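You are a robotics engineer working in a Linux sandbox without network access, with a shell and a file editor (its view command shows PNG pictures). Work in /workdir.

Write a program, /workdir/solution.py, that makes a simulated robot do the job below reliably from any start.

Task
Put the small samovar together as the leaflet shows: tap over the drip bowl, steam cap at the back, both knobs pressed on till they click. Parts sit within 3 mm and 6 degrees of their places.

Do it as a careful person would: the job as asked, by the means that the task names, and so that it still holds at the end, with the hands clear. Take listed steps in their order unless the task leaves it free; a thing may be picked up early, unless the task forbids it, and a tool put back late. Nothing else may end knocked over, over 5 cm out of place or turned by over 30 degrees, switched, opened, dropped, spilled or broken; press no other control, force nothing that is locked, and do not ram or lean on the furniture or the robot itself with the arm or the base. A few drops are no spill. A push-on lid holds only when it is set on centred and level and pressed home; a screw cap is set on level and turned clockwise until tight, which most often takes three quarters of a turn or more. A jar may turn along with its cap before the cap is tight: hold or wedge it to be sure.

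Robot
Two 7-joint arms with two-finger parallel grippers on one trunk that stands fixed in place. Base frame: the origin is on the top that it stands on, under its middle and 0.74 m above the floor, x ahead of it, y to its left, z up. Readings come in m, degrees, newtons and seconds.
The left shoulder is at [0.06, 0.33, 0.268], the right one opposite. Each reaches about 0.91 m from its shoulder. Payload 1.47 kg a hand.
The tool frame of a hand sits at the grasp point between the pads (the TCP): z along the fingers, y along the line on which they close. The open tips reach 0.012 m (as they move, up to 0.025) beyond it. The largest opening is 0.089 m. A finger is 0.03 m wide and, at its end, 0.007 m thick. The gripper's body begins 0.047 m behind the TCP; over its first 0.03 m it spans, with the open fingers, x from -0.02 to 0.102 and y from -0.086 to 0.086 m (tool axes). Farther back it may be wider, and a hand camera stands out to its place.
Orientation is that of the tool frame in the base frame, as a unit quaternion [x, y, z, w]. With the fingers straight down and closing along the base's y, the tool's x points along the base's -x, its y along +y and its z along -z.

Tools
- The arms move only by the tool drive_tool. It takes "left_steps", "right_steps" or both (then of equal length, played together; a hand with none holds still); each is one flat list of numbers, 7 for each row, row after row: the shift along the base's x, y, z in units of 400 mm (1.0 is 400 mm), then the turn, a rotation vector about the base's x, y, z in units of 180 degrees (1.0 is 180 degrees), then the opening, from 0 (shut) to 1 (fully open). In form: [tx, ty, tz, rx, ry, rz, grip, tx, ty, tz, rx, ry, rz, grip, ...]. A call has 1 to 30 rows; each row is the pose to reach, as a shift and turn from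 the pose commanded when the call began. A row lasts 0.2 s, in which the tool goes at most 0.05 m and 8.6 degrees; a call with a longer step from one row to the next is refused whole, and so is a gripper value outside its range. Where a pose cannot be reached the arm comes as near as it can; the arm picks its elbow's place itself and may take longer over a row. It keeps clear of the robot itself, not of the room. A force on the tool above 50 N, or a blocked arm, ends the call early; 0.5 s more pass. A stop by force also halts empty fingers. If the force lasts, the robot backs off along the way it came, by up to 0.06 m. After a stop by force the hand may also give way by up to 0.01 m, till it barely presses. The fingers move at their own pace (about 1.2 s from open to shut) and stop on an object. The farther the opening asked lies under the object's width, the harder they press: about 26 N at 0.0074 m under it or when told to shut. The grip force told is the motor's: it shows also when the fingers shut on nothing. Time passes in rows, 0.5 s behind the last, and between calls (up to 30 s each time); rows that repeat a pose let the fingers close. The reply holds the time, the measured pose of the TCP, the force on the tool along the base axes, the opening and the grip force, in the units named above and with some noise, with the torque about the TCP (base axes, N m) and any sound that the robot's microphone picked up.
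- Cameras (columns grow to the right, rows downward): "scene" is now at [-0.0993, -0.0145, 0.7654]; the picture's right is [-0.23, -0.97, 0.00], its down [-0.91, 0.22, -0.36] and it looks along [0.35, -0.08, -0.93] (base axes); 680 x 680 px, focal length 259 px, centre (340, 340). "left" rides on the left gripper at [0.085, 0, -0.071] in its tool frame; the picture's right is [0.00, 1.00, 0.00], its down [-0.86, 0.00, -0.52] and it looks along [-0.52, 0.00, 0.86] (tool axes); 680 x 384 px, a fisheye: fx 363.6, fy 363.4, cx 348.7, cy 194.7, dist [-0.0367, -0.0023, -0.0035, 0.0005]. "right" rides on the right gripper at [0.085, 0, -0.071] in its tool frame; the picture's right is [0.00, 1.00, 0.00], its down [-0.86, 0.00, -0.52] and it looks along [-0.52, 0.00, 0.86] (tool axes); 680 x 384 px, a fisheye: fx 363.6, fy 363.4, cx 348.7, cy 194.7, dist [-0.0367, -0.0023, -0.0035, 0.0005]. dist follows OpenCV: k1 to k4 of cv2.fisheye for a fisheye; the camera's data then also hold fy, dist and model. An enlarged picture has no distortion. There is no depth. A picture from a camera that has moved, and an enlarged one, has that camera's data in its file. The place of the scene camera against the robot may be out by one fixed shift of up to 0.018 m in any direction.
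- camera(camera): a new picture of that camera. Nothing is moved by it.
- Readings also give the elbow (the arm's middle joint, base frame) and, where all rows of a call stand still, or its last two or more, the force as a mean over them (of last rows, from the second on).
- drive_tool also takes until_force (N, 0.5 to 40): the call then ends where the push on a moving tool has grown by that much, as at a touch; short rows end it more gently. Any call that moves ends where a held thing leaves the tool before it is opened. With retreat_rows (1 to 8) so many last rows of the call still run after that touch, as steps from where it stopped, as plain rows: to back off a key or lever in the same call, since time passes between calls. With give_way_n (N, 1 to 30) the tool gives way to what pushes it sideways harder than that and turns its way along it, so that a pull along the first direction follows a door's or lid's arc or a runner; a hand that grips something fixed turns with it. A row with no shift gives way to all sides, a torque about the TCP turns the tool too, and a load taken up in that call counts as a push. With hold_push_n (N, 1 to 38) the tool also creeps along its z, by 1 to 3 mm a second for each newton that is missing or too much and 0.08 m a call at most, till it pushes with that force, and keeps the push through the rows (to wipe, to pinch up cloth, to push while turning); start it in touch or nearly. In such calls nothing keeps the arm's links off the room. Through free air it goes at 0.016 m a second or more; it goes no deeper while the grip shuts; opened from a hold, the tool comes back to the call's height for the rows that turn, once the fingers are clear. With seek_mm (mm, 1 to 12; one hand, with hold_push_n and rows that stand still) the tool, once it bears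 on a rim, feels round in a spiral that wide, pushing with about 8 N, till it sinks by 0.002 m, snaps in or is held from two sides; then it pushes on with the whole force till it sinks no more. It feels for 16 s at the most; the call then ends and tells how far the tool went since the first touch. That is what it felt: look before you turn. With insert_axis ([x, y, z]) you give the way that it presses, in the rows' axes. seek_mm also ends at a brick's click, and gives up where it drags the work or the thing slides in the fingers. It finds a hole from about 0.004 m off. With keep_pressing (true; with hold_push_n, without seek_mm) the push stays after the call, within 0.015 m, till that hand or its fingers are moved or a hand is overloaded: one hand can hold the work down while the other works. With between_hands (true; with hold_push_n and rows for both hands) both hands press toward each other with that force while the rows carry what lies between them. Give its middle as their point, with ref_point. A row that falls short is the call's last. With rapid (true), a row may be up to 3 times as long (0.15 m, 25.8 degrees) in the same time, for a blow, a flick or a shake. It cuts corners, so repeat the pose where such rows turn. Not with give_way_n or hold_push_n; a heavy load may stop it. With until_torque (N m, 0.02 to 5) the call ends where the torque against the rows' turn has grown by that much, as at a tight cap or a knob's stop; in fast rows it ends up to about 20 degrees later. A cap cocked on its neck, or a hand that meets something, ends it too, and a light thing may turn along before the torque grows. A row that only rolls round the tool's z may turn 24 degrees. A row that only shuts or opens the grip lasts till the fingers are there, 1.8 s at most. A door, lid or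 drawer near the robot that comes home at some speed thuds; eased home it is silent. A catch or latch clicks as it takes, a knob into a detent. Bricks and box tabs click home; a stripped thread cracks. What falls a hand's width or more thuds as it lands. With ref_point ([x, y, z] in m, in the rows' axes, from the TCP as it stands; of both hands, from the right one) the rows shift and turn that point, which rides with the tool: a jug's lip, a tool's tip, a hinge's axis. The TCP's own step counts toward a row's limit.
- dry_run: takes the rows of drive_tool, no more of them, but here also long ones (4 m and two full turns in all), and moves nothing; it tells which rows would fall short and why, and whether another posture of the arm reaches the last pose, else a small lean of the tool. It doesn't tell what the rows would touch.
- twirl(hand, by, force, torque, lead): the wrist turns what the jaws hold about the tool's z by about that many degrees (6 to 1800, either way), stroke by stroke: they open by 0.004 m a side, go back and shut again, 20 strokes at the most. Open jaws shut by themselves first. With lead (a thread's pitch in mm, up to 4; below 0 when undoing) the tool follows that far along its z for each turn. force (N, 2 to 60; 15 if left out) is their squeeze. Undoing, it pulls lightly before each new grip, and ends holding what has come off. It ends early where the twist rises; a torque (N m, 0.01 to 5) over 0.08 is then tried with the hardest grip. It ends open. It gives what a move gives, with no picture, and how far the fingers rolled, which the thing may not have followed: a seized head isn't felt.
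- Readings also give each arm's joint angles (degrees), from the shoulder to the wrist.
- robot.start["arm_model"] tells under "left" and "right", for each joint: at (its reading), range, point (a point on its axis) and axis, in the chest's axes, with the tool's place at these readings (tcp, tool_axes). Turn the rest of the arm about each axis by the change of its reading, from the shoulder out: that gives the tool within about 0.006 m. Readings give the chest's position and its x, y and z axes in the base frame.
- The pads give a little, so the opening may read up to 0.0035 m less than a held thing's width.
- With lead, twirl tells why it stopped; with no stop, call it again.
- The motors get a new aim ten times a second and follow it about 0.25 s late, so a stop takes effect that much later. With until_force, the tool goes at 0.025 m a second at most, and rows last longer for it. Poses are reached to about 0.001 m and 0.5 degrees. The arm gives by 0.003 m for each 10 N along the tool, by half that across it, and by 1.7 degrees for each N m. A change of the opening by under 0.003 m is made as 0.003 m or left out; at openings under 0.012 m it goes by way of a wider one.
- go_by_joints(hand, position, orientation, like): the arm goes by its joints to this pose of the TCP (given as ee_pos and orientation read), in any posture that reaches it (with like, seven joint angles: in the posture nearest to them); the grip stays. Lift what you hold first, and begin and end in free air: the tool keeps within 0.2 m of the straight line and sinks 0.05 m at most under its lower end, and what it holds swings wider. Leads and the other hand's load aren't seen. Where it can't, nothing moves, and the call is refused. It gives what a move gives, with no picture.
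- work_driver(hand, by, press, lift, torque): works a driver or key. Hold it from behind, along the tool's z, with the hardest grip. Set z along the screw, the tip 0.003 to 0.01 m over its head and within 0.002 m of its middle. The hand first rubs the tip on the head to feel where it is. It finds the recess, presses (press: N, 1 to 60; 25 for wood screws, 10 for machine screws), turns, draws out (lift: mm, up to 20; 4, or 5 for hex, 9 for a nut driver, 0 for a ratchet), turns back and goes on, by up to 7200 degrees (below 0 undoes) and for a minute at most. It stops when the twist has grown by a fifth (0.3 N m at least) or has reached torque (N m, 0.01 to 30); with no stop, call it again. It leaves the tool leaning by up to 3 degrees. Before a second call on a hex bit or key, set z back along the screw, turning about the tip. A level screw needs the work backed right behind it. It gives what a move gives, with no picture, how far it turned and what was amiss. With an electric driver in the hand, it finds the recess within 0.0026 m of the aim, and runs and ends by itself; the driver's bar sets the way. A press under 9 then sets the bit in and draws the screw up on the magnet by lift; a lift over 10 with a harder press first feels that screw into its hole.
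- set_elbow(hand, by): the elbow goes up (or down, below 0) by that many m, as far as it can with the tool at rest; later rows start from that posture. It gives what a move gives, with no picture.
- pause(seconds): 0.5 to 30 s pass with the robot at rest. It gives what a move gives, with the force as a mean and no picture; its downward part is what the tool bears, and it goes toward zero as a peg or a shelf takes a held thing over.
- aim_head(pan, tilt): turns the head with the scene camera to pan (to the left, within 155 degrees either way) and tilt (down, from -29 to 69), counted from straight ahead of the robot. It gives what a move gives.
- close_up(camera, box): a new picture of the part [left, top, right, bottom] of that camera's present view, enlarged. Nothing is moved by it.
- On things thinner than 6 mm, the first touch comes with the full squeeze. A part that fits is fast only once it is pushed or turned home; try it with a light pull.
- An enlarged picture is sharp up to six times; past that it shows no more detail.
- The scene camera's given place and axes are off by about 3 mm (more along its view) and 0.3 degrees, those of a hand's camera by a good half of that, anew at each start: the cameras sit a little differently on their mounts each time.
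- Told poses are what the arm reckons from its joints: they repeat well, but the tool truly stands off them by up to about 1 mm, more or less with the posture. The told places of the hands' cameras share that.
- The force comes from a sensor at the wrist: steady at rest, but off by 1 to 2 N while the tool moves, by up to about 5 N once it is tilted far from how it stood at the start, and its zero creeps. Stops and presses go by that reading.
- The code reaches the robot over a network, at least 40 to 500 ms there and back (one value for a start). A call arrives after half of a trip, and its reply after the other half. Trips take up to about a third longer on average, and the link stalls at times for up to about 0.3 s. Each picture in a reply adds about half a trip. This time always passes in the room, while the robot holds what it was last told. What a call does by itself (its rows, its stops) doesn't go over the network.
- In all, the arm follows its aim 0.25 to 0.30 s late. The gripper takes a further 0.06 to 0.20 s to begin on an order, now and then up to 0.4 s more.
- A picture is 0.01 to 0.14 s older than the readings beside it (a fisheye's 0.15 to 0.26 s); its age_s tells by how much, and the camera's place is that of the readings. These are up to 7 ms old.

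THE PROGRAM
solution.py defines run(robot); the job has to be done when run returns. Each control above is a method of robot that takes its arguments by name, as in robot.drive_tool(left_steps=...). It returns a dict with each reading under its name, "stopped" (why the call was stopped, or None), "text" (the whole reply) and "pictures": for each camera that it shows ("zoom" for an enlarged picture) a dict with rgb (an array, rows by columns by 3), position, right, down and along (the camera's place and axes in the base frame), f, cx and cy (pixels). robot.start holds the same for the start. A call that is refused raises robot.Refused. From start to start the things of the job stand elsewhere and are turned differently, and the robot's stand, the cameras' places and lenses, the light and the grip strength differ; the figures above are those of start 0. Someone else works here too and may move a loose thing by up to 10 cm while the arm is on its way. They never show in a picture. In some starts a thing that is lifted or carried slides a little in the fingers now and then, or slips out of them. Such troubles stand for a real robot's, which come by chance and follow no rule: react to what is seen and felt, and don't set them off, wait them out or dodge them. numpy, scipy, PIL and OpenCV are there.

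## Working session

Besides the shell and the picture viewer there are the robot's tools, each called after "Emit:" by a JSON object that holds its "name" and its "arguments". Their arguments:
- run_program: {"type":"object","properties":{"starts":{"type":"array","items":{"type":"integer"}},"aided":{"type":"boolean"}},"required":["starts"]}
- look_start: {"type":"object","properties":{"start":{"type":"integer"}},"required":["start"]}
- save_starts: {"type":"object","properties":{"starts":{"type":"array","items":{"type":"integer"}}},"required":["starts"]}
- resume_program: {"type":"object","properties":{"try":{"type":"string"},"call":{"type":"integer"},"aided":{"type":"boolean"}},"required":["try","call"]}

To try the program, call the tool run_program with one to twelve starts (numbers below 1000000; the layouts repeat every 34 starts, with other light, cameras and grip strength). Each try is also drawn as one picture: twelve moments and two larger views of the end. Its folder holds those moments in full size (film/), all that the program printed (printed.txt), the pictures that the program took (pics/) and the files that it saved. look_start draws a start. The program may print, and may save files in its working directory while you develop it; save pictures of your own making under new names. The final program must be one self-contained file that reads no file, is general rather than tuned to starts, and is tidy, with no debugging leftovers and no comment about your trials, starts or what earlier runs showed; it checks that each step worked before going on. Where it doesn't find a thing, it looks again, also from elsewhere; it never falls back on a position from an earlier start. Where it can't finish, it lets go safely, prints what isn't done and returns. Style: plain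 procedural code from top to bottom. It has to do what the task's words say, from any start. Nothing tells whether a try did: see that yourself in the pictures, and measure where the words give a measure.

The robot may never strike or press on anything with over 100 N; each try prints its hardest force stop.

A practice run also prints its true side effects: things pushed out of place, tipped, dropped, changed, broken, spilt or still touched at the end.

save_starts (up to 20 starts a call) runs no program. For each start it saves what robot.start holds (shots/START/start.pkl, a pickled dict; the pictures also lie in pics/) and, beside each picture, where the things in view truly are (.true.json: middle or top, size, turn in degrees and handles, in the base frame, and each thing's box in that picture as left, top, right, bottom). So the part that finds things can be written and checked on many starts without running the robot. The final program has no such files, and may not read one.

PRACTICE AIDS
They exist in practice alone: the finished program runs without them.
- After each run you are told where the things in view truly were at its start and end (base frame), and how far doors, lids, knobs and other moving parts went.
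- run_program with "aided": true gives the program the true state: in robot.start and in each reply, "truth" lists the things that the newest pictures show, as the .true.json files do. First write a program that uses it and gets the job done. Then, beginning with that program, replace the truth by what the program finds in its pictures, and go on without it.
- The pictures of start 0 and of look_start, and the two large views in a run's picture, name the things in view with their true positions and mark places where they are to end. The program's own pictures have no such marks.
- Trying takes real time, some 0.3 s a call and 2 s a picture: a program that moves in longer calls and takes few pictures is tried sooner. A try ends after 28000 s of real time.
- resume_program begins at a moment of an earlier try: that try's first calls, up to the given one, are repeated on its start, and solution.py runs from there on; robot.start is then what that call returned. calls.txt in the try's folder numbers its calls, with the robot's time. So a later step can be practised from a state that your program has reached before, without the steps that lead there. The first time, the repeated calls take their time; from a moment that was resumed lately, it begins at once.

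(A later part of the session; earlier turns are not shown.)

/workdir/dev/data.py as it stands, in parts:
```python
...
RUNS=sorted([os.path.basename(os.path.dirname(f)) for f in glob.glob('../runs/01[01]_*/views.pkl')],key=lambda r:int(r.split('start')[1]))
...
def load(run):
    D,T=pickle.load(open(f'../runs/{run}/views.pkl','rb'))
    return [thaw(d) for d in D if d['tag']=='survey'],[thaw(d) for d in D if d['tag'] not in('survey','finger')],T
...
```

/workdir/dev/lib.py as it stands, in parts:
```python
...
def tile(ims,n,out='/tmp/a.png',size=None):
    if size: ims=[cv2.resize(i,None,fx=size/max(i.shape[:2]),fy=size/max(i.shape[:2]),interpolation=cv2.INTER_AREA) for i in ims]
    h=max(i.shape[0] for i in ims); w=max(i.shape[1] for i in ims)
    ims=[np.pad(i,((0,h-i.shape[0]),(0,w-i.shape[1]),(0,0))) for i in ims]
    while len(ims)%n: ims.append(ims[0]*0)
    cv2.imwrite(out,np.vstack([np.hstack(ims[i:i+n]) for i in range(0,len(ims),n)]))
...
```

```bash
cd /workdir && cat src/d_fit.py src/f_arm.py
```

```text
# ---------------------------------------------------------------- pictures and edge fitting

def make_view(picture, mend=np.eye(4), hides=(), balls=np.zeros((0, 4))):
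    """A picture with its camera's pose, moved by mend, and the things and balls in its way."""
    axes = Rotation.from_matrix(np.array([picture[k] for k in ('right', 'down', 'along')]).T)
    view = dict(picture, camera=mend @ pose(picture['position'], axes.as_matrix()))
    view['image'] = cv2.GaussianBlur(picture['rgb'].astype(np.float32), (0, 0), 0.9)
    view.update(hides=list(hides), balls=balls)
    return view


def project(view, points):
    p = (np.asarray(points, float) - view['camera'][:3, 3]) @ view['camera'][:3, :3]
    if view.get('model') == 'fisheye':
        r = np.hypot(p[..., 0], p[..., 1]) + 1e-12
        t = np.minimum(np.arctan2(r, p[..., 2]), 1.5)
        scale = t * np.polyval([*view['dist'][::-1], 1], t * t) / r
    else:
        scale = 1 / np.maximum(p[..., 2], 1e-3)
    focal = np.array([view['f'], view.get('fy', view['f'])])
    return p[..., :2] * scale[..., None] * focal + [view['cx'] - 0.5, view['cy'] - 0.5]


def rays(view, pixels):
    focal = np.array([view['f'], view.get('fy', view['f'])])
    p = (np.asarray(pixels, float) - [view['cx'] - 0.5, view['cy'] - 0.5]) / focal
    r = t = norm(p)[..., None] + 1e-12
    if view.get('model') == 'fisheye':
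        for _ in range(6):
            t = r / np.polyval([*view['dist'][::-1], 1], t * t)
    else:
        t = np.arctan(r)
    return np.concatenate([p / r * np.sin(t), np.cos(t)], -1) @ view['camera'][:3, :3].T


def inside(view, pixels, margin=2):
    size = np.array(view['rgb'].shape[1::-1])
    return np.all((pixels >= margin) & (pixels <= size - 1 - margin), -1)


def sample(image, pixels):
    pixels = np.asarray(pixels, np.float32)
    return cv2.remap(image, pixels[..., 0], pixels[..., 1], cv2.INTER_LINEAR,
                     borderMode=cv2.BORDER_REPLICATE)


def hidden(points, eye, things):
    """Which points lie behind one of the things, given as (shape, pose), seen from the eye."""
    out = np.zeros(len(points), bool)
    for shape, p in things:
        local, local_eye = carry(inv(p), points), spot(inv(p), eye)
        way = unit(local - local_eye)
        near = np.flatnonzero(norm(np.cross(shape['middle'] - local_eye, way)) < shape['radius'])
        if len(near):
            out[near] |= cast(shape, local_eye, way[near])[0] < norm(local[near] - local_eye) - MM
    return out


def unseen(view, points, things=()):
    """Which points the robot or one of the things hides in a view."""
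    eye, balls = view['camera'][:3, 3], view['balls']
    along = unit(points - eye) @ (balls[:, :3] - eye).T
    behind = (norm(balls[:, :3] - eye) ** 2 - along ** 2 < balls[:, 3] ** 2) & (along > 0)
    behind &= along < norm(points - eye)[:, None]
    return behind.any(1) | hidden(points, eye, view['hides'] + list(things))


def edge_matches(view, things, pivot, reach, hides):
    """For the edges of things: how they move with a change of pose, and the picture's edges near."""
    eye, rows = view['camera'][:3, 3], []
    for k, (shape, p) in enumerate(things):
        point, tangent = outline(shape, spot(inv(p), eye))
        point, tangent = carry(p, point), tangent @ p[:3, :3].T
        blocked = unseen(view, point, list(hides) + things[:k] + things[k + 1:])
        rows.append(np.stack([point, tangent], 1)[~blocked])
    point, tangent = np.concatenate(rows).transpose(1, 0, 2)
    pixel = project(view, point)
    keep = inside(view, pixel) & (norm(np.cross(tangent, unit(point - eye))) > 0.25)
    if keep.sum() < 8:
        return None
    point, tangent, pixel = point[keep], tangent[keep], pixel[keep]
    slope = np.stack([project(view, point + d * 1e-5) - pixel for d in np.eye(3)], 2) / 1e-5
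    along = unit(np.einsum('nij,nj->ni', slope, tangent))
    across = along[:, ::-1] * [1, -1]
    gain = np.einsum('ni,nij->nj', across, slope)
    per_metre = np.median(norm(gain))
    half = int(max(6, reach * per_metre + 2))
    line = pixel[:, None] + np.arange(-half, half + 1)[:, None] * across[:, None]
    strip = sum(sample(view['image'], line + d * along[:, None]) for d in (-2, 0, 2)) / 3
    change = norm(strip[:, 2:] - strip[:, :-2])
    left, mid, right = change[:, :-2], change[:, 1:-1], change[:, 2:]
    peak = mid / (strip[:, 2:-2].mean(2) + 16) * ((mid > left) & (mid >= right))
    peak *= inside(view, line[:, 2:-2], 1)
    where = np.arange(2 - half, half - 1) + np.clip(
        0.5 * (right - left) / (np.abs(2 * mid - left - right) + 1e-9), -0.5, 0.5)
    best = np.argsort(-peak, 1)[:, :5]
    peak, where = np.take_along_axis(peak, best, 1), np.take_along_axis(where, best, 1)
    weight = peak ** 3 / (peak ** 3 + 0.07 ** 3) * (0.7 + 0.3 * np.minimum(peak / 0.4, 1))
    way = gain / per_metre
    return (np.hstack([way, np.cross(point - pivot, way)]), where / per_metre, weight,
            np.full(len(way), max(0.8 / per_metre, 0.12 * MM)))


def fit(things, views, reach, spread, hides=(), pivot=None, rounds=3, starts=12):
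    """Moves things, given as (shape, pose), as one body till their edges lie on the pictures'.

    reach is how far an edge may be off. spread (6) is how far the body may be off along and
    about the base's axes, or rows of such ways. Returns the move and the share of the edges
    that were found.
    """
    shape, first = things[0]
    pivot = spot(first, shape['middle']) if pivot is None else pivot
    ways = np.diag(spread) if np.ndim(spread) == 1 else np.asarray(spread)
    ways = ways * [1, 1, 1, np.pi / 180, np.pi / 180, np.pi / 180]
    total, move, found = np.zeros(len(ways)), np.eye(4), 0.0
    for _ in range(rounds):
        now = [(s, move @ p) for s, p in things]
        matches = [edge_matches(v, now, spot(move, pivot), reach, hides) for v in views]
        if not any(matches):
            return move, 0.0
        slope, offset, weight, blur = map(np.concatenate, zip(*filter(None, matches)))
        slope = slope @ ways.T
        pairs = (slope[:, :, None] * slope[:, None]).reshape(len(slope), -1)
        steps = RNG.normal(size=(starts, len(ways))) * np.linspace(0, 1, starts)[:, None] ** 0.5
        steps *= np.minimum(1.5, 0.4 * reach / np.sqrt(np.mean(slope ** 2, 0) + 1e-14))
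        for width in reach * np.geomspace(0.35, 0.08, 10):
            sigma = np.maximum(width, blur)
            miss = offset - (steps @ slope.T)[..., None]
            w = weight * np.exp(-0.5 * (miss / sigma[:, None]) ** 2)
            trust = 0.15 / (w.sum(2) + 0.25) / sigma ** 2
            lhs = ((trust * w.sum(2)) @ pairs).reshape(starts, len(ways), -1) + np.eye(len(ways))
            rhs = (trust * np.sum(w * miss, 2)) @ slope - total - steps
            steps = steps + 1.4 * np.linalg.solve(lhs, rhs[..., None])[..., 0]
        miss = (offset - (steps @ slope.T)[..., None]) / np.maximum(2 * blur, width)[:, None]
        hits = np.minimum((weight * np.exp(-0.5 * miss ** 2)).max(2) / 0.7, 1)
        best = np.argmax(0.3 * hits.sum(1) - 0.5 * norm(total + steps) ** 2)
        total, found = total + steps[best], hits[best].mean()
        twist = total @ ways
        move = pose(pivot + twist[:3], rot(twist[3:])) @ pose(-pivot)
        reach = max(0.5 * reach, 0.8 * MM)
    return move, found
# ---------------------------------------------------------------- arm and hand models

OPEN = 0.0888
DOWN = about([1, 0, 0], 180)
CAMERA = pose([0.085, 0, -0.071], about([0, 1, 0], -31.1) @ about(UP, 90))
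POLE = np.array([[-0.03, 0, z, 0.06] for z in np.arange(0.03, 0.85, 0.05)])


def tip_reach(gap):
    """How far the finger tips stand beyond the TCP; they swing on 55 mm links."""
    return np.sqrt(0.055 ** 2 - (gap / 2 - 0.0089) ** 2) - 0.0295


def hand_balls(gap):
    """Balls (x, y, z, radius) that fill the hand, in the tool frame."""
    y, z = gap / 2 / MM, tip_reach(gap) / MM
    finger = [(x, y + 3.5, z - d, 3.7) for x in (-11.5, -6, 0, 6, 11.5)
              for d in (3.6, 9, 15, 21, 28, 35)]
    finger += [(x, y + 8.7, z - d, 5.2) for x in (-3, 3) for d in (15, 22, 29, 36)]
    finger += [(x, y + 8 + k * (12 - y), z - 45 + k * (-10 - z), 8.5)
               for x in (-7, 7) for k in (0, 0.33, 0.66)]
    finger += [(0, y + 20, z - 56, 10), (0, y + 30, z - 64, 9), (0, 0.7 * y + 47, -40 - 0.6 * y, 10),
               (0, 0.4 * y + 44, -78, 10)]
    half = finger + [(x, w, -61, 16) for x in (-6, 13) for w in (0, 19, 37)]
    half += [(2, w, -86, 29) for w in (0, 26)] + [(0, 17, -118, 36), (0, 10, -145, 40),
                                                  (0, 46, -163, 12)]
    rest = [(0, 0, -178, 40), (91, 0, -81, 20), (45, 0, -114, 9), (58, 0, -106, 9), (70, 0, -98, 9)]
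    return np.array(half + [(x, -w, h, r) for x, w, h, r in half if w] + rest) * MM


def read_arm(start, hand):
    model, axes = start['arm_model'][hand], np.array(start['chest axes']).T
    points = np.array(model['point'] + [model['tcp']]) @ axes.T + start['chest position']
    axis = unit(np.array(model['axis']) @ axes.T)
    cross = np.cross(np.eye(3), axis[:, None])
    return dict(at=np.array(model['at']), limits=np.array(model['range']).T, points=points,
                axis=axis, cross=cross,
                tool=Rotation.from_matrix(axes @ np.array(model['tool_axes']).T).as_matrix())


def forward(hand, joints):
    """For rows of joint angles: the joints' places and axes and the tool's pose."""
    arm = STATE[hand]['arm']
    a = np.radians(joints - arm['at'])[..., None, None]
    turns = np.eye(3) + np.sin(a) * arm['cross'] + (1 - np.cos(a)) * (arm['cross'] @ arm['cross'])
    turn, places, axes = np.eye(3), [np.tile(arm['points'][0], (len(joints), 1))], []
    for j in range(7):
        turn = turn @ turns[:, j]
        axes.append(turn @ arm['axis'][j])
        places.append(places[-1] + turn @ (arm['points'][j + 1] - arm['points'][j]))
    return np.stack(places[:7], 1), np.stack(axes, 1), pose(places[7], turn @ arm['tool'])


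def solve_joints(hand, joints, goal, rounds=25):
    """The least change of each row of joints that reaches goal, and whether it does."""
    low, high = STATE[hand]['arm']['limits'] + [[3], [-3]]
    for i in range(rounds + 1):
        places, axes, tool = forward(hand, joints)
        miss = np.hstack([goal[..., :3, 3] - tool[:, :3, 3],
                          0.2 * rotvec(goal[..., :3, :3] @ tool[:, :3, :3].transpose(0, 2, 1))])
        if i == rounds or norm(miss).max() < 0.1 * MM:
            return joints, norm(miss) < 0.5 * MM
        slope = np.concatenate([np.cross(axes, tool[:, None, :3, 3] - places), 0.2 * axes], 2)
        for _ in range(2):
            gram = slope.transpose(0, 2, 1) @ slope + 5e-5 * np.eye(6)
            step = np.degrees(slope @ np.linalg.solve(gram, miss[..., None]))[..., 0]
            slope = slope * ~((joints <= low) & (step < 0) | (joints >= high) & (step > 0))[..., None]
        step *= np.minimum(1, 30 / (np.abs(step).max(1, keepdims=True) + 1e-9))
        joints = np.clip(joints + step, low, high)


def arm_balls(hand, joints):
    """Balls round the links (0 to 4 the upper arm, then forearm and wrist), and the tool's pose."""
    places, axes, tool = forward(hand, joints)
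    shoulder, upper, elbow, wrist, flange = places[:, [1, 2, 3, 4, 6]].transpose(1, 0, 2)
    bend = wrist - axes[:, 4] * np.sum((wrist - elbow) * axes[:, 4], 1, keepdims=True) * 0.75
    back = flange - 0.1 * tool[:, :3, 2]
    balls = [(shoulder + k * (upper - shoulder), 0.065) for k in (0.25, 0.5, 0.75, 1)]
    balls += [(elbow, 0.075), ((elbow + bend) / 2, 0.065)]
    balls += [(bend + k * (wrist - bend), 0.055) for k in (0, 0.2, 0.4, 0.6, 0.8)]
    balls += [(wrist, 0.062), ((wrist + back) / 2, 0.052), (back, 0.05), ((back + flange) / 2, 0.042)]
    return np.stack([np.c_[p, np.full(len(p), r)] for p, r in balls], 1), tool


def column_balls(hand):
    x, y, _ = STATE[hand]['arm']['points'][0]
    return np.array([[x, y, z, 0.052 if 0 < z < 0.18 else 0.066] for z in np.arange(0, 0.28, 0.03)])


def place_balls(tool, balls):
    middles = carry(tool, balls[:, :3])
    return np.concatenate([middles, np.broadcast_to(balls[:, 3:], middles.shape[:-1] + (1,))], -1)


def ball_gap(a, b):
    """The least gap between each row of balls a and the balls b."""
    gaps = norm(a[..., :, None, :3] - b[..., None, :, :3]) - a[..., :, None, 3] - b[..., None, :, 3]
    return gaps.min((-1, -2))


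def room_gap(room, balls, far=0.04):
    """The least gap, up to far, between each row of balls and the table or the room's points."""
    gap = np.minimum(balls[..., 2] - balls[..., 3], far)
    for low, high in ((0, 0.012), (0.012, 1)):
        some = (balls[..., 3] >= low) & (balls[..., 3] < high)
        if some.any():
            bound = far + balls[some][:, 3].max()
            near = room.query(balls[some][:, :3], distance_upper_bound=bound)[0]
            gap[some] = np.minimum(gap[some], near - balls[some][:, 3])
    return gap.min(-1)


def body_gap(hand, joints, room, load):
    """The arm's least gap to the room and to the robot, and the tool's pose; load is in the hand."""
    links, tool = arm_balls(hand, joints)
    grip = place_balls(tool, load[load[:, 3] > 0.0095])
    other = other_hand(hand)
    other_links, other_tool = arm_balls(other, joints_now(other)[None])
    other_grip = place_balls(other_tool[0], hand_balls(OPEN))
    others = np.vstack([other_links[0], other_grip[other_grip[:, 3] > 0.008], column_balls(other), POLE])
    front = np.concatenate([links[:, 9:], grip, place_balls(tool, load[load[:, 3] <= 0.0095][::6])], 1)
    gaps = [room_gap(room, links), ball_gap(np.concatenate([links[:, :9], front], 1), others) - 0.01,
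            ball_gap(front, column_balls(hand)) + 0.004, ball_gap(front[:, 2:], links[:, :3]) + 0.012,
            np.min([links[..., 0] + 0.3, 0.95 - np.abs(links[..., 1])], (0, 2))]
    return np.min(gaps, 0), tool


def other_hand(hand):
    return HANDS[hand == 'left']


def between(a, b, length=0.01, degrees=4):
    """Poses on the straight way from a to b, b included."""
    spin = rotvec(b[:3, :3] @ a[:3, :3].T)
    shift = b[:3, 3] - a[:3, 3]
    count = int(max(norm(shift) / length, np.degrees(norm(spin)) / degrees)) + 1
    share = np.arange(1, count + 1)[:, None] / count
    return pose(a[:3, 3] + share * shift, rot(share * spin) @ a[:3, :3])


def posture_cost(hand, joints):
    low, high = STATE[hand]['arm']['limits']
    slack = np.minimum(joints - low, high - joints)
    return (np.sum(np.maximum(0, 1 - slack / 22) ** 2, 1) * 2
            + 3 * np.maximum(0, 1 - np.abs(joints[:, 5]) / 35) ** 2
            + np.abs(joints[:, [2, 4]]).sum(1) / 300 + 0.7 * (joints[:, 5] < 0)
            + 0.5 * np.maximum(0, 1 - joints[:, 3] / 35))


def find_posture(hand, stations, room, load, near=None):
    """Joints at the first of the stations from which the tool goes straight through the others.

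    Returns the joints and their cost, or None.
    """
    near = joints_now(hand) if near is None else near
    low, high = STATE[hand]['arm']['limits']
    seeds = RNG.uniform(low, high, (70, 7)) * RNG.choice([0.4, 1], (70, 1))
    seeds[:, 3], seeds[:50, 5] = RNG.uniform(60, 170, 70), RNG.uniform(20, 120, 50)
    joints, good = solve_joints(hand, np.vstack([near, seeds]), stations[-1])
    joints, cost = joints[good], np.zeros(good.sum())
    way = [stations[-1]] + [p for a, b in zip(stations[::-1], stations[-2::-1])
                            for p in between(a, b, 0.03, 12)]
    for goal in way:
        if not len(joints):
            return None
        moved, good = solve_joints(hand, joints, goal, 8)
        gap = body_gap(hand, moved, room, load)[0]
        good &= (gap > 0.008) & (np.abs(moved - joints).max(1) < 25)
        cost = np.maximum(cost, posture_cost(hand, moved) + 30 * np.maximum(0, 0.03 - gap))
        joints, cost = moved[good], cost[good]
    if not len(joints):
        return None
    best = np.argmin(cost + norm(joints - near) / 250)
    return joints[best], cost[best]


def find_path(hand, goal, room, load, lean=180):
    """A clear way through joint space to goal: two trees grown toward each other, then shortened."""
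    start = joints_now(hand)
    low, high = STATE[hand]['arm']['limits'] + [[4], [-4]]
    ends = np.array([start, goal])
    end_gap, end_tool = body_gap(hand, ends, room, load)
    load_gap = room_gap(room, place_balls(end_tool, load))
    lean = max(lean, angle(end_tool[:, :3, 2], -UP).max() + 5)

    def clear_share(a, b):
        count = int(np.abs(b - a).max() / 2.5) + 2
        joints = np.linspace(a, b, count)
        gap, tool = body_gap(hand, joints, room, load)
        away = norm(joints[:, None] - ends)
        good = gap > np.minimum(0.012, (end_gap - 0.002 + away * 2e-4).min(1))
        good &= room_gap(room, place_balls(tool, load)) > np.minimum(
            0.03, (load_gap - 0.003 + away * 6e-4).min(1))
        good &= angle(tool[:, :3, 2], -UP) < lean
        return 1.0 if good.all() else max(np.argmin(good) - 2, 0) / (count - 1)

    trees, path = [[[start]], [[goal]]], [start, goal] if clear_share(start, goal) == 1 else None
    for i in range(1200):
        if path:
            break
        grown, rest = trees[i % 2], trees[1 - i % 2]
        aim = grown[RNG.integers(len(grown))][-1]
        if RNG.random() < 0.4:
            higher = shifted(forward(hand, aim[None])[2][0], RNG.normal([0, 0, 0.1], 0.06))
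            aim = solve_joints(hand, aim[None], higher, 6)[0][0]
        else:
            aim = np.clip(aim + RNG.random() * (rest[0][0] - aim) + RNG.normal(0, 30, 7), low, high)
        for tree in (grown, rest):
            branch = min(tree, key=lambda b: norm(b[-1] - aim))
            share = clear_share(branch[-1], aim)
            if share == 0:
                break
            aim = branch[-1] + share * (aim - branch[-1])
            tree.append(branch + [aim])
            if tree is rest and share == 1:
                path = trees[0][-1] + trees[1][-1][-2::-1]
    for _ in range(40 if path and len(path) > 2 else 0):
        i, j = np.sort(RNG.choice(len(path) - 1, 2, replace=False))
        a, b = (path[k] + RNG.choice([0, 1, RNG.random()]) * (path[k + 1] - path[k]) for k in (i, j))
        shorter = path[:i + 1] + [a, b] + path[j + 1:]
        shorter = [q for q, r in zip(shorter, shorter[1:]) if norm(q - r) > 1e-6] + [goal]
        if len(shorter) <= max(len(path), 4) and clear_share(a, b) == 1:
            path = shorter
        if len(path) <= 2:
            break
    return path
```

```bash
cd /workdir && cat src/g_move.py src/h_look.py dev/lib.py dev/data.py dev/x_survey.py dev/col.py build.py
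```

```text
# ---------------------------------------------------------------- moving the robot

STATE = {}


class Trouble(Exception):
    """A step went wrong in a way that calls for a fresh look and another go."""


def begin(robot):
    STATE.clear()
    STATE.update(robot=robot, reply=robot.start, things=[])
    for hand in HANDS:
        STATE[hand] = dict(arm=read_arm(robot.start, hand), grip=1.0, mount=np.eye(4), held=None,
                           calibrated=False)
        STATE[hand]['aim'] = tool_now(hand)


def reading(hand, name):
    return np.array(STATE['reply'][f'{hand}_{name}'])


def joints_now(hand):
    return reading(hand, 'joint angles')


def tool_now(hand):
    return pose(reading(hand, 'ee_pos'), Rotation.from_quat(reading(hand, 'orientation')).as_matrix())


def drive(hand, poses, **options):
    """Takes the tool through poses, one a row. Returns why it stopped early, if it did."""
    me = STATE[hand]
    for first in range(0, len(poses), 30):
        rows, aim = np.array(poses[first:first + 30]), me['aim']
        steps = np.c_[(rows[:, :3, 3] - aim[:3, 3]) / 0.4,
                      rotvec(rows[:, :3, :3] @ aim[:3, :3].T) / np.pi, np.full(len(rows), me['grip'])]
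        reply = STATE['robot'].drive_tool(**{hand + '_steps': steps.ravel().tolist()}, **options)
        STATE['reply'], me['aim'] = reply, rows[-1]
        why = reply['stopped'] or ('out of reach' if 'out of reach' in reply['text'] else None)
        if why or 'hold_push_n' in options:
            me['aim'] = tool_now(hand)
        if why:
            return why
    return None


def line(hand, goal, length=0.025, rest=0, **options):
    poses = between(STATE[hand]['aim'], goal, length, 7)
    return drive(hand, list(poses) + [goal] * rest, **options)


def set_gap(hand, gap):
    STATE[hand]['grip'] = float(np.clip(gap / OPEN, 0, 1))
    drive(hand, [STATE[hand]['aim']] * 2)


def travel(hand, path):
    """Follows a way through joint space in short stretches; False if one of them is refused."""
    for a, b in zip(path, path[1:]):
        for joints in np.linspace(a, b, int(np.abs(b - a).max() / 45) + 2)[1:]:
            goal = forward(hand, joints[None])[2][0]
            try:
                STATE['reply'] = STATE['robot'].go_by_joints(
                    hand=hand, position=goal[:3, 3].tolist(), like=joints.tolist(),
                    orientation=Rotation.from_matrix(goal[:3, :3]).as_quat().tolist())
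            except STATE['robot'].Refused:
                return False
            STATE[hand]['aim'] = goal
            if STATE['reply']['stopped']:
                STATE[hand]['aim'] = tool_now(hand)
                raise Trouble(f"the {hand} arm was stopped: {STATE['reply']['stopped']}")
    return True


def load_balls(hand):
    """Balls round the hand and what it holds, in the tool frame."""
    balls, held = hand_balls(reading(hand, 'width')), STATE[hand]['held']
    if held is None:
        return balls
    return np.vstack([balls, place_balls(held['in hand'], SHAPES[held['kind']]['balls'])])


def camera_pose(place, target, turn):
    """The tool pose that puts the hand's camera at place, facing target, its top toward turn."""
    along = unit(np.subtract(target, place))
    right = unit(np.cross(along, turn))
    return pose(place, np.stack([right, np.cross(along, right), along], 1)) @ inv(CAMERA)
# ---------------------------------------------------------------- taking pictures

def fingers(tool, gap):
    return [(SHAPES['finger'], tool @ pose([0, s * gap / 2, tip_reach(gap)], about(UP, 90 - 90 * s)))
            for s in (1, -1)]


def robot_balls(hand):
    """Balls round all of the robot that can stand in the way of the hand's camera."""
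    other = other_hand(hand)
    own = hand_balls(reading(hand, 'width'))
    own = own[(own[:, 3] > 0.008) & (own[:, 0] < 0.04)]
    return np.vstack([place_balls(tool_now(hand), own), place_balls(tool_now(other), hand_balls(OPEN)),
                      arm_balls(hand, joints_now(hand)[None])[0][0, :-2],
                      arm_balls(other, joints_now(other)[None])[0][0],
                      column_balls(hand), column_balls(other), POLE])


def snap(hand, points=None):
    """A view from the hand's camera, enlarged round the points if any are given."""
    me, tool = STATE[hand], tool_now(hand)
    mend = tool @ me['mount'] @ inv(tool)
    if points is None:
        picture = STATE['robot'].camera(camera=hand)['pictures'][hand]
    else:
        lens = dict(STATE['robot'].start['pictures'][hand], camera=mend @ tool @ CAMERA)
        pixels, size = project(lens, points), np.array(lens['rgb'].shape[1::-1])
        low, high = np.clip(pixels.min(0) - 8, 0, size), np.clip(pixels.max(0) + 8, 0, size)
        half = np.clip((high - low) / 2, 50, size / 2)
        middle = np.clip((low + high) / 2, half, size - half)
        frame = [int(v) for v in (*(middle - half), *(middle + half))]
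        picture = STATE['robot'].close_up(camera=hand, box=frame)['pictures']['zoom']
    return make_view(picture, mend, fingers(tool, reading(hand, 'width')), robot_balls(hand))


def calibrate(hand):
    """Finds how the camera truly sits on the hand from where it sees the hand's own fingers."""
    set_gap(hand, 0.03)
    tool = tool_now(hand)
    pair = fingers(tool, reading(hand, 'width'))
    view = snap(hand, np.vstack([carry(p, shape['hull']) for shape, p in pair]))
    view.update(hides=[], balls=np.zeros((0, 4)))
    eye, along = view['camera'][:3, 3], tool[:3, 2]
    tries = [pose(along * d) for d in np.arange(-12, 13, 4) * MM]
    fits = [fit([(shape, t @ p) for shape, p in pair], [view], 4 * MM, [3 * MM] * 3 + [0.15] * 3,
                pivot=eye, rounds=4) for t in tries]
    best = np.argmax([found for _, found in fits])
    if fits[best][1] > 0.66:
        STATE[hand]['mount'] = inv(tool) @ inv(fits[best][0] @ tries[best]) @ tool @ STATE[hand]['mount']
    set_gap(hand, OPEN)
    return fits[best][1] > 0.66


def go_to(hand, goals, room, most=1.6):
    """Takes the tool through free air to the first of the goals that it reaches well."""
    load, refusals = load_balls(hand), 0
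    for goal in goals:
        if room_gap(room, place_balls(goal, load)) < 0.015:
            continue
        posture = find_posture(hand, [goal], room, load)
        path = posture and posture[1] < most and find_path(hand, posture[0], room, load)
        if path and refusals < 4:
            if travel(hand, path):
                drive(hand, [STATE[hand]['aim']])
                return True
            refusals += 1
    return False


def park(hand, room):
    """Takes a hand out to its side, high above everything."""
    side = 1 if hand == 'left' else -1
    goals = [pose([0.12, 0.66 * side, z], about(UP, 80 * side) @ DOWN) for z in (0.36, 0.4, 0.44, 0.48)]
    return norm(tool_now(hand)[:3, 3] - goals[0][:3, 3]) < 0.01 or go_to(hand, goals, room)


def survey_views(hand, room, turn=0):
    """Wide views from above of the part of the table that a hand reaches."""
    side = 1 if hand == 'left' else -1
    column, views = STATE[hand]['arm']['points'][0] * [1, 1, 0], []
    for way, aim in ((-52, 0.3), (-35, 0.6), (0, 0.3), (42, 0.3)):
        out = about(UP, way * side + turn)[:, 0]
        goals = [camera_pose(column + (0.36 + d) * out + [0, 0, 0.48 + d], column + aim * out, out)
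                 for d in (0, 0.02, 0.04)]
        if go_to(hand, goals, room):
            if not STATE[hand]['calibrated']:
                STATE[hand]['calibrated'] = calibrate(hand)
            views.append(snap(hand))
    return views


def watch_poses(hand, middle, radius, others=()):
    """Tool poses that show a ball from above and from another side than the other views do."""
    far = max(0.18, 0.09 + 1.5 * radius, 2.3 * radius)
    yaw, lean, way = grid(np.arange(0, 360, 30), (0, 20, 40), np.arange(0, 360, 45)).T
    yaw, lean, way = (v[(lean > 0) | (way == 0)] for v in (yaw, lean, way))
    turns = about(about(UP, way)[:, :, 0], lean) @ about(UP, yaw) @ DOWN
    tools = pose(middle - turns @ spot(CAMERA, [0, -0.07 * far, far]), turns)
    sight = (tools @ CAMERA)[:, :3, 2]
    out = middle - STATE[hand]['arm']['points'][0]
    cost = lean / 20 + angle(turns[:, :, 0], out * [1, 1, 0]) / 150 + (angle(sight, -UP) > 55) * 9
    for view in others:
        cost += np.maximum(0, 40 - angle(sight, middle - view['camera'][:3, 3])) / 6
    return tools[np.argsort(cost)]
import glob as _g,pickle,json,time,sys,os
for _f in sorted(_g.glob('/workdir/src/*.py')): exec(compile(open(_f).read(),_f,'exec'))
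np.set_printoptions(precision=4,suppress=True,linewidth=200)
KIND={'samovar foot':'foot','samovar tank':'tank','drip bowl':'bowl','fire grate':'grate','tap plug':'plug','samovar cover':'cover','steam cap':'cap','samovar crown':'crown','flue damper':'damper','cover knob':'knob'}
def draw(view,things,im=None,colour=(0,255,0),gamma=0.7,scale=1):
    if im is None:
        im=(255*(view['rgb'][:,:,::-1]/255.)**gamma).astype(np.uint8); im=cv2.resize(im,None,fx=scale,fy=scale,interpolation=cv2.INTER_AREA if scale<1 else cv2.INTER_CUBIC)
    eye=view['camera'][:3,3]
    for k,(s,p) in enumerate(things):
        P=carry(p,outline(s,spot(inv(p),eye))[0]); P=P[~hidden(P,eye,view['hides']+things[:k]+things[k+1:])]
        for u in (project(view,P)+0.5)*scale-0.5:
            x,y=int(round(u[0])),int(round(u[1]))
            if 0<=x<im.shape[1] and 0<=y<im.shape[0]: im[y,x:x+2]=colour
    return im
def tile(ims,n,out='/tmp/a.png',size=None):
    if size: ims=[cv2.resize(i,None,fx=size/max(i.shape[:2]),fy=size/max(i.shape[:2]),interpolation=cv2.INTER_AREA) for i in ims]
    h=max(i.shape[0] for i in ims); w=max(i.shape[1] for i in ims)
    ims=[np.pad(i,((0,h-i.shape[0]),(0,w-i.shape[1]),(0,0))) for i in ims]
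    while len(ims)%n: ims.append(ims[0]*0)
    cv2.imwrite(out,np.vstack([np.hstack(ims[i:i+n]) for i in range(0,len(ims),n)]))
def label(im,t): cv2.putText(im,t,(3,14),0,0.45,(255,0,255),1); return im
from lib import *
from t1 import tp
import glob
RUNS=sorted([os.path.basename(os.path.dirname(f)) for f in glob.glob('../runs/01[01]_*/views.pkl')],key=lambda r:int(r.split('start')[1]))
def thaw(d):
    v=dict(d); v['image']=cv2.GaussianBlur(d['rgb'].astype(np.float32),(0,0),0.9); v['hides']=fingers(d['tool'],d['width']); return v
def load(run):
    D,T=pickle.load(open(f'../runs/{run}/views.pkl','rb'))
    return [thaw(d) for d in D if d['tag']=='survey'],[thaw(d) for d in D if d['tag'] not in('survey','finger')],T
def refs(run):
    S,C,T=load(run); out=[]
    for t in T:
        kind=KIND.get(t['name'])
        if not kind: continue
        vs=[v for v in C if v['tag']==kind and norm(v['target']-t['centre'])<0.01]; s=SHAPES[kind]
        mid=np.array([0,-{'tank':.025,'foot':.0295}.get(kind,0),t['size'][2]/2])
        if t['tilt']==0: cands=[tp(t,kind)]
        else: cands=[pose(t['centre'],about(UP,a)@about([0,1,0],t['tilt'])@about(UP,b))@pose(-mid) for a in range(0,360,20) for b in {'plug':[0,90],'tank':range(0,360,20),'cover':[t['yaw']-a]}.get(kind,[0])]
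        if not vs: out.append(dict(kind=kind,pose=cands[0],t=t,q=0)); continue
        res=[]
        for p in cands:
            m,q=fit([(s,p)],vs,0.003,[0.001]*3+([.3,.3,1] if t['tilt']==0 else [6,6,6]),rounds=3 if len(cands)<100 else 1,starts=4); res.append((q,m@p))
        q,p=max(res,key=lambda r:r[0]); m,q=fit([(s,p)],vs,0.002,[.001]*3+[2]*3); out.append(dict(kind=kind,pose=m@p,t=t,q=q))
    return out
if __name__=='__main__':
    R={}
    for run in RUNS:
        R[run]=refs(run); print(run,' '.join(f"{o['kind']}:{o['q']:.2f}"+(f"({o['t']['tilt']}/{angle(o['pose'][:3,2],UP):.0f})" if o['t']['tilt'] else '') for o in R[run]),flush=True)
    pickle.dump(R,open('refs.pkl','wb'))
import pickle,time
KIND={'samovar foot':'foot','samovar tank':'tank','drip bowl':'bowl','fire grate':'grate','tap plug':'plug','samovar cover':'cover','steam cap':'cap','samovar crown':'crown','flue damper':'damper','cover knob':'knob'}
def truth_room(T):
    pts=[]
    for t in T:
        c,s=np.array(t['centre']),np.array(t['size'])
        if t['tilt']>3 and 'tank' in t['name']: s=s*1.25
        g=grid(*[np.linspace(-1,1,int(k/0.01)+2) for k in s])*s/2
        if 'leaflet' in t['name']: g=g[g[:,2]+s[2]/2<(g[:,1]+s[1]/2)*2+0.02]
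        if 'board' not in t['name']: pts.append(g@about(UP,t['yaw']).T+c)
    return cKDTree(np.vstack(pts))
def run(robot):
    begin(robot); out=[]; known={}
    def note(T):
        for t in T:
            k=t['name'] if 'knob' not in t['name'] else tuple(np.round(t['centre'],2))
            known[k]=t
    note(robot.start['truth'])
    class R:
        def __getattr__(s,n):
            f=getattr(robot,n)
            if n not in('camera','close_up'): return f
            def g(**k):
                r=f(**k); R.truth=r['truth']; note(r['truth']); return r
            return g
    STATE['robot']=R()
    real=snap
    def rec(hand,points=None,tag='survey'):
        v=real(hand,points)
        d={k:x for k,x in v.items() if k not in('image','hides')}
        d.update(truth=R.truth,tool=tool_now(hand),hand=hand,tag=tag if points is None or tag!='survey' else 'finger',width=float(reading(hand,'width')),target=None if points is None else np.mean(points,0),mount=STATE[hand]['mount'])
        out.append(d); return v
    globals()['snap']=rec
    room=cKDTree(np.vstack([grid(np.arange(.1,.75,.02),np.arange(-.7,.7,.02),[0.12,0.19]),grid(np.arange(.46,.75,.02),np.arange(-.5,.5,.02),[0.27])]))
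    park('right',room)
    for h in HANDS:
        n=len(survey_views(h,room)); park(h,room); print(h,n,STATE[h]['calibrated'],end=' ')
    pickle.dump((out,list(known.values())),open('views.pkl','wb'))
    for h in HANDS:
        for t in list(known.values()):
            kind=KIND.get(t['name'])
            if not kind or (h=='left')!=(kind in('foot','tank','grate','bowl')): continue
            if t['tilt']==0 and RNG.random()<0.0: continue
            c=np.array(t['centre']); rad=norm(np.array(t['size']))*0.5 if kind not in('tank','foot') else 0.11; vs=[]
            for i in range(2):
                if go_to(h,watch_poses(h,c,rad,vs)[:40],truth_room(known.values())): vs.append(rec(h,c+sphere_points(30)*(rad+0.006),kind))
                else: print('no',kind,end=' ')
        park(h,truth_room(known.values()))
    pickle.dump((out,list(known.values())),open('views.pkl','wb'))
    print(STATE['reply']['clock'])
from data import *
R=pickle.load(open('refs.pkl','rb')); rows=[]
def feats(rgb):
    L=np.log(rgb.astype(float)+10); return np.stack([L[...,0]-L[...,1],L[...,2]-L[...,1],L[...,1]],-1)
for run in RUNS:
    S,C,T=load(run); things=[(SHAPES[o['kind']],o['pose']) for o in R[run]]; ly=[t for t in T if 'leaflet' in t['name']][0]['centre']; boards=[t for t in T if 'board' in t['name']]
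    line=[]
    for v in S+C:
        h,w=v['rgb'].shape[:2]; st=2 if v['tag']=='survey' else 6
        px=grid(np.arange(2,w-2,st),np.arange(2,h-2,st)); way=rays(v,px); eye=v['camera'][:3,3]
        P=eye+way*(-eye[2]/np.minimum(way[:,2],-1e-3))[:,None]
        ok=(P[:,0]>.05)&(P[:,0]<ly[0]-.11)&(np.abs(P[:,1]-ly[1])<.5)&~unseen(v,P)
        px,way,P=px[ok],way[ok],P[ok]
        if len(px)<300: continue
        far=np.full(len(px),np.inf); lab=np.full(len(px),4)
        for b in boards: lab[(np.abs((P-b['centre'])@about(UP,b['yaw']))[:,:2]<[.13,.15]).all(1)]=5
        for s,p in things:
            q=inv(p); e=spot(q,eye); wl=way@q[:3,:3].T; near=np.flatnonzero(norm(np.cross(s['middle']-e,wl))<s['radius'])
            d,k=cast(s,e,wl[near]); b=d<far[near]; far[near[b]]=d[b]; lab[near[b]]=k[b]
        F=feats(v['image'][px[:,1],px[:,0]]); ref=np.median(F[lab>=4],0)
        rows.append(np.c_[F-ref,lab,np.full(len(lab),v['tag']=='survey')][RNG.random(len(lab))<np.where(lab>=4,.05,1 if v['tag']=='survey' else .2)])
        line.append((v['hand'],v['tag']=='survey',*np.median(F[lab==4],0),*np.median(F[lab==5],0)))
    for h in HANDS:
        a=np.array([l[2:] for l in line if l[0]==h and l[1]]); b=np.array([l[2:] for l in line if l[0]==h and not l[1]])
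        print(run,h,np.nanmean(a,0)[:3].round(2),np.nanstd(a,0)[:3].round(2),'board-table',np.nanmean(a[:,3:]-a[:,:3],0).round(3),'close',np.nanmean(b,0)[:3].round(2),np.nanstd(b,0)[:3].round(2))
X=np.vstack(rows); np.save('col.npy',X)
cols=[(0,200,255),(0,0,255),(255,255,255),(255,0,255),(0,160,0),(255,128,0)]
ims=[]
for a,b,ra,rb in((0,1,(-.4,1.2),(-1.6,.6)),(2,1,(-2.4,.8),(-1.6,.6)),(2,0,(-2.4,.8),(-.4,1.2))):
  im=np.zeros((640,640,3))
  for k in(0,1,2,4,5):
    Y=X[X[:,3]==k]; H=np.histogram2d(Y[:,b],Y[:,a],640//2,[rb,ra])[0]/len(Y); H=cv2.resize(np.clip(np.log10(H/3e-6+1)/3,0,1),(640,640)); im+=H[...,None]*cols[k]
  im=np.clip(im,0,255).astype(np.uint8)
  for t in np.arange(-2.4,1.3,.2):
    x=int((t-ra[0])/(ra[1]-ra[0])*640); y=int((t-rb[0])/(rb[1]-rb[0])*640); cv2.putText(im,f'{t:.1f}',(x-10,635),0,.35,(255,255,255)); cv2.putText(im,f'{t:.1f}',(0,y+4),0,.35,(255,255,255))
  ims.append(im)
tile(ims,3)
import glob,sys
def source(): return '\n\n'.join(open(f).read().rstrip('\n')+'\n' for f in sorted(glob.glob('/workdir/src/*.py')))
if __name__=='__main__':
    s=source()
    for extra in sys.argv[1:]: s+='\n\n'+open(extra).read()
    open('/workdir/solution.py','w').write(s)
```

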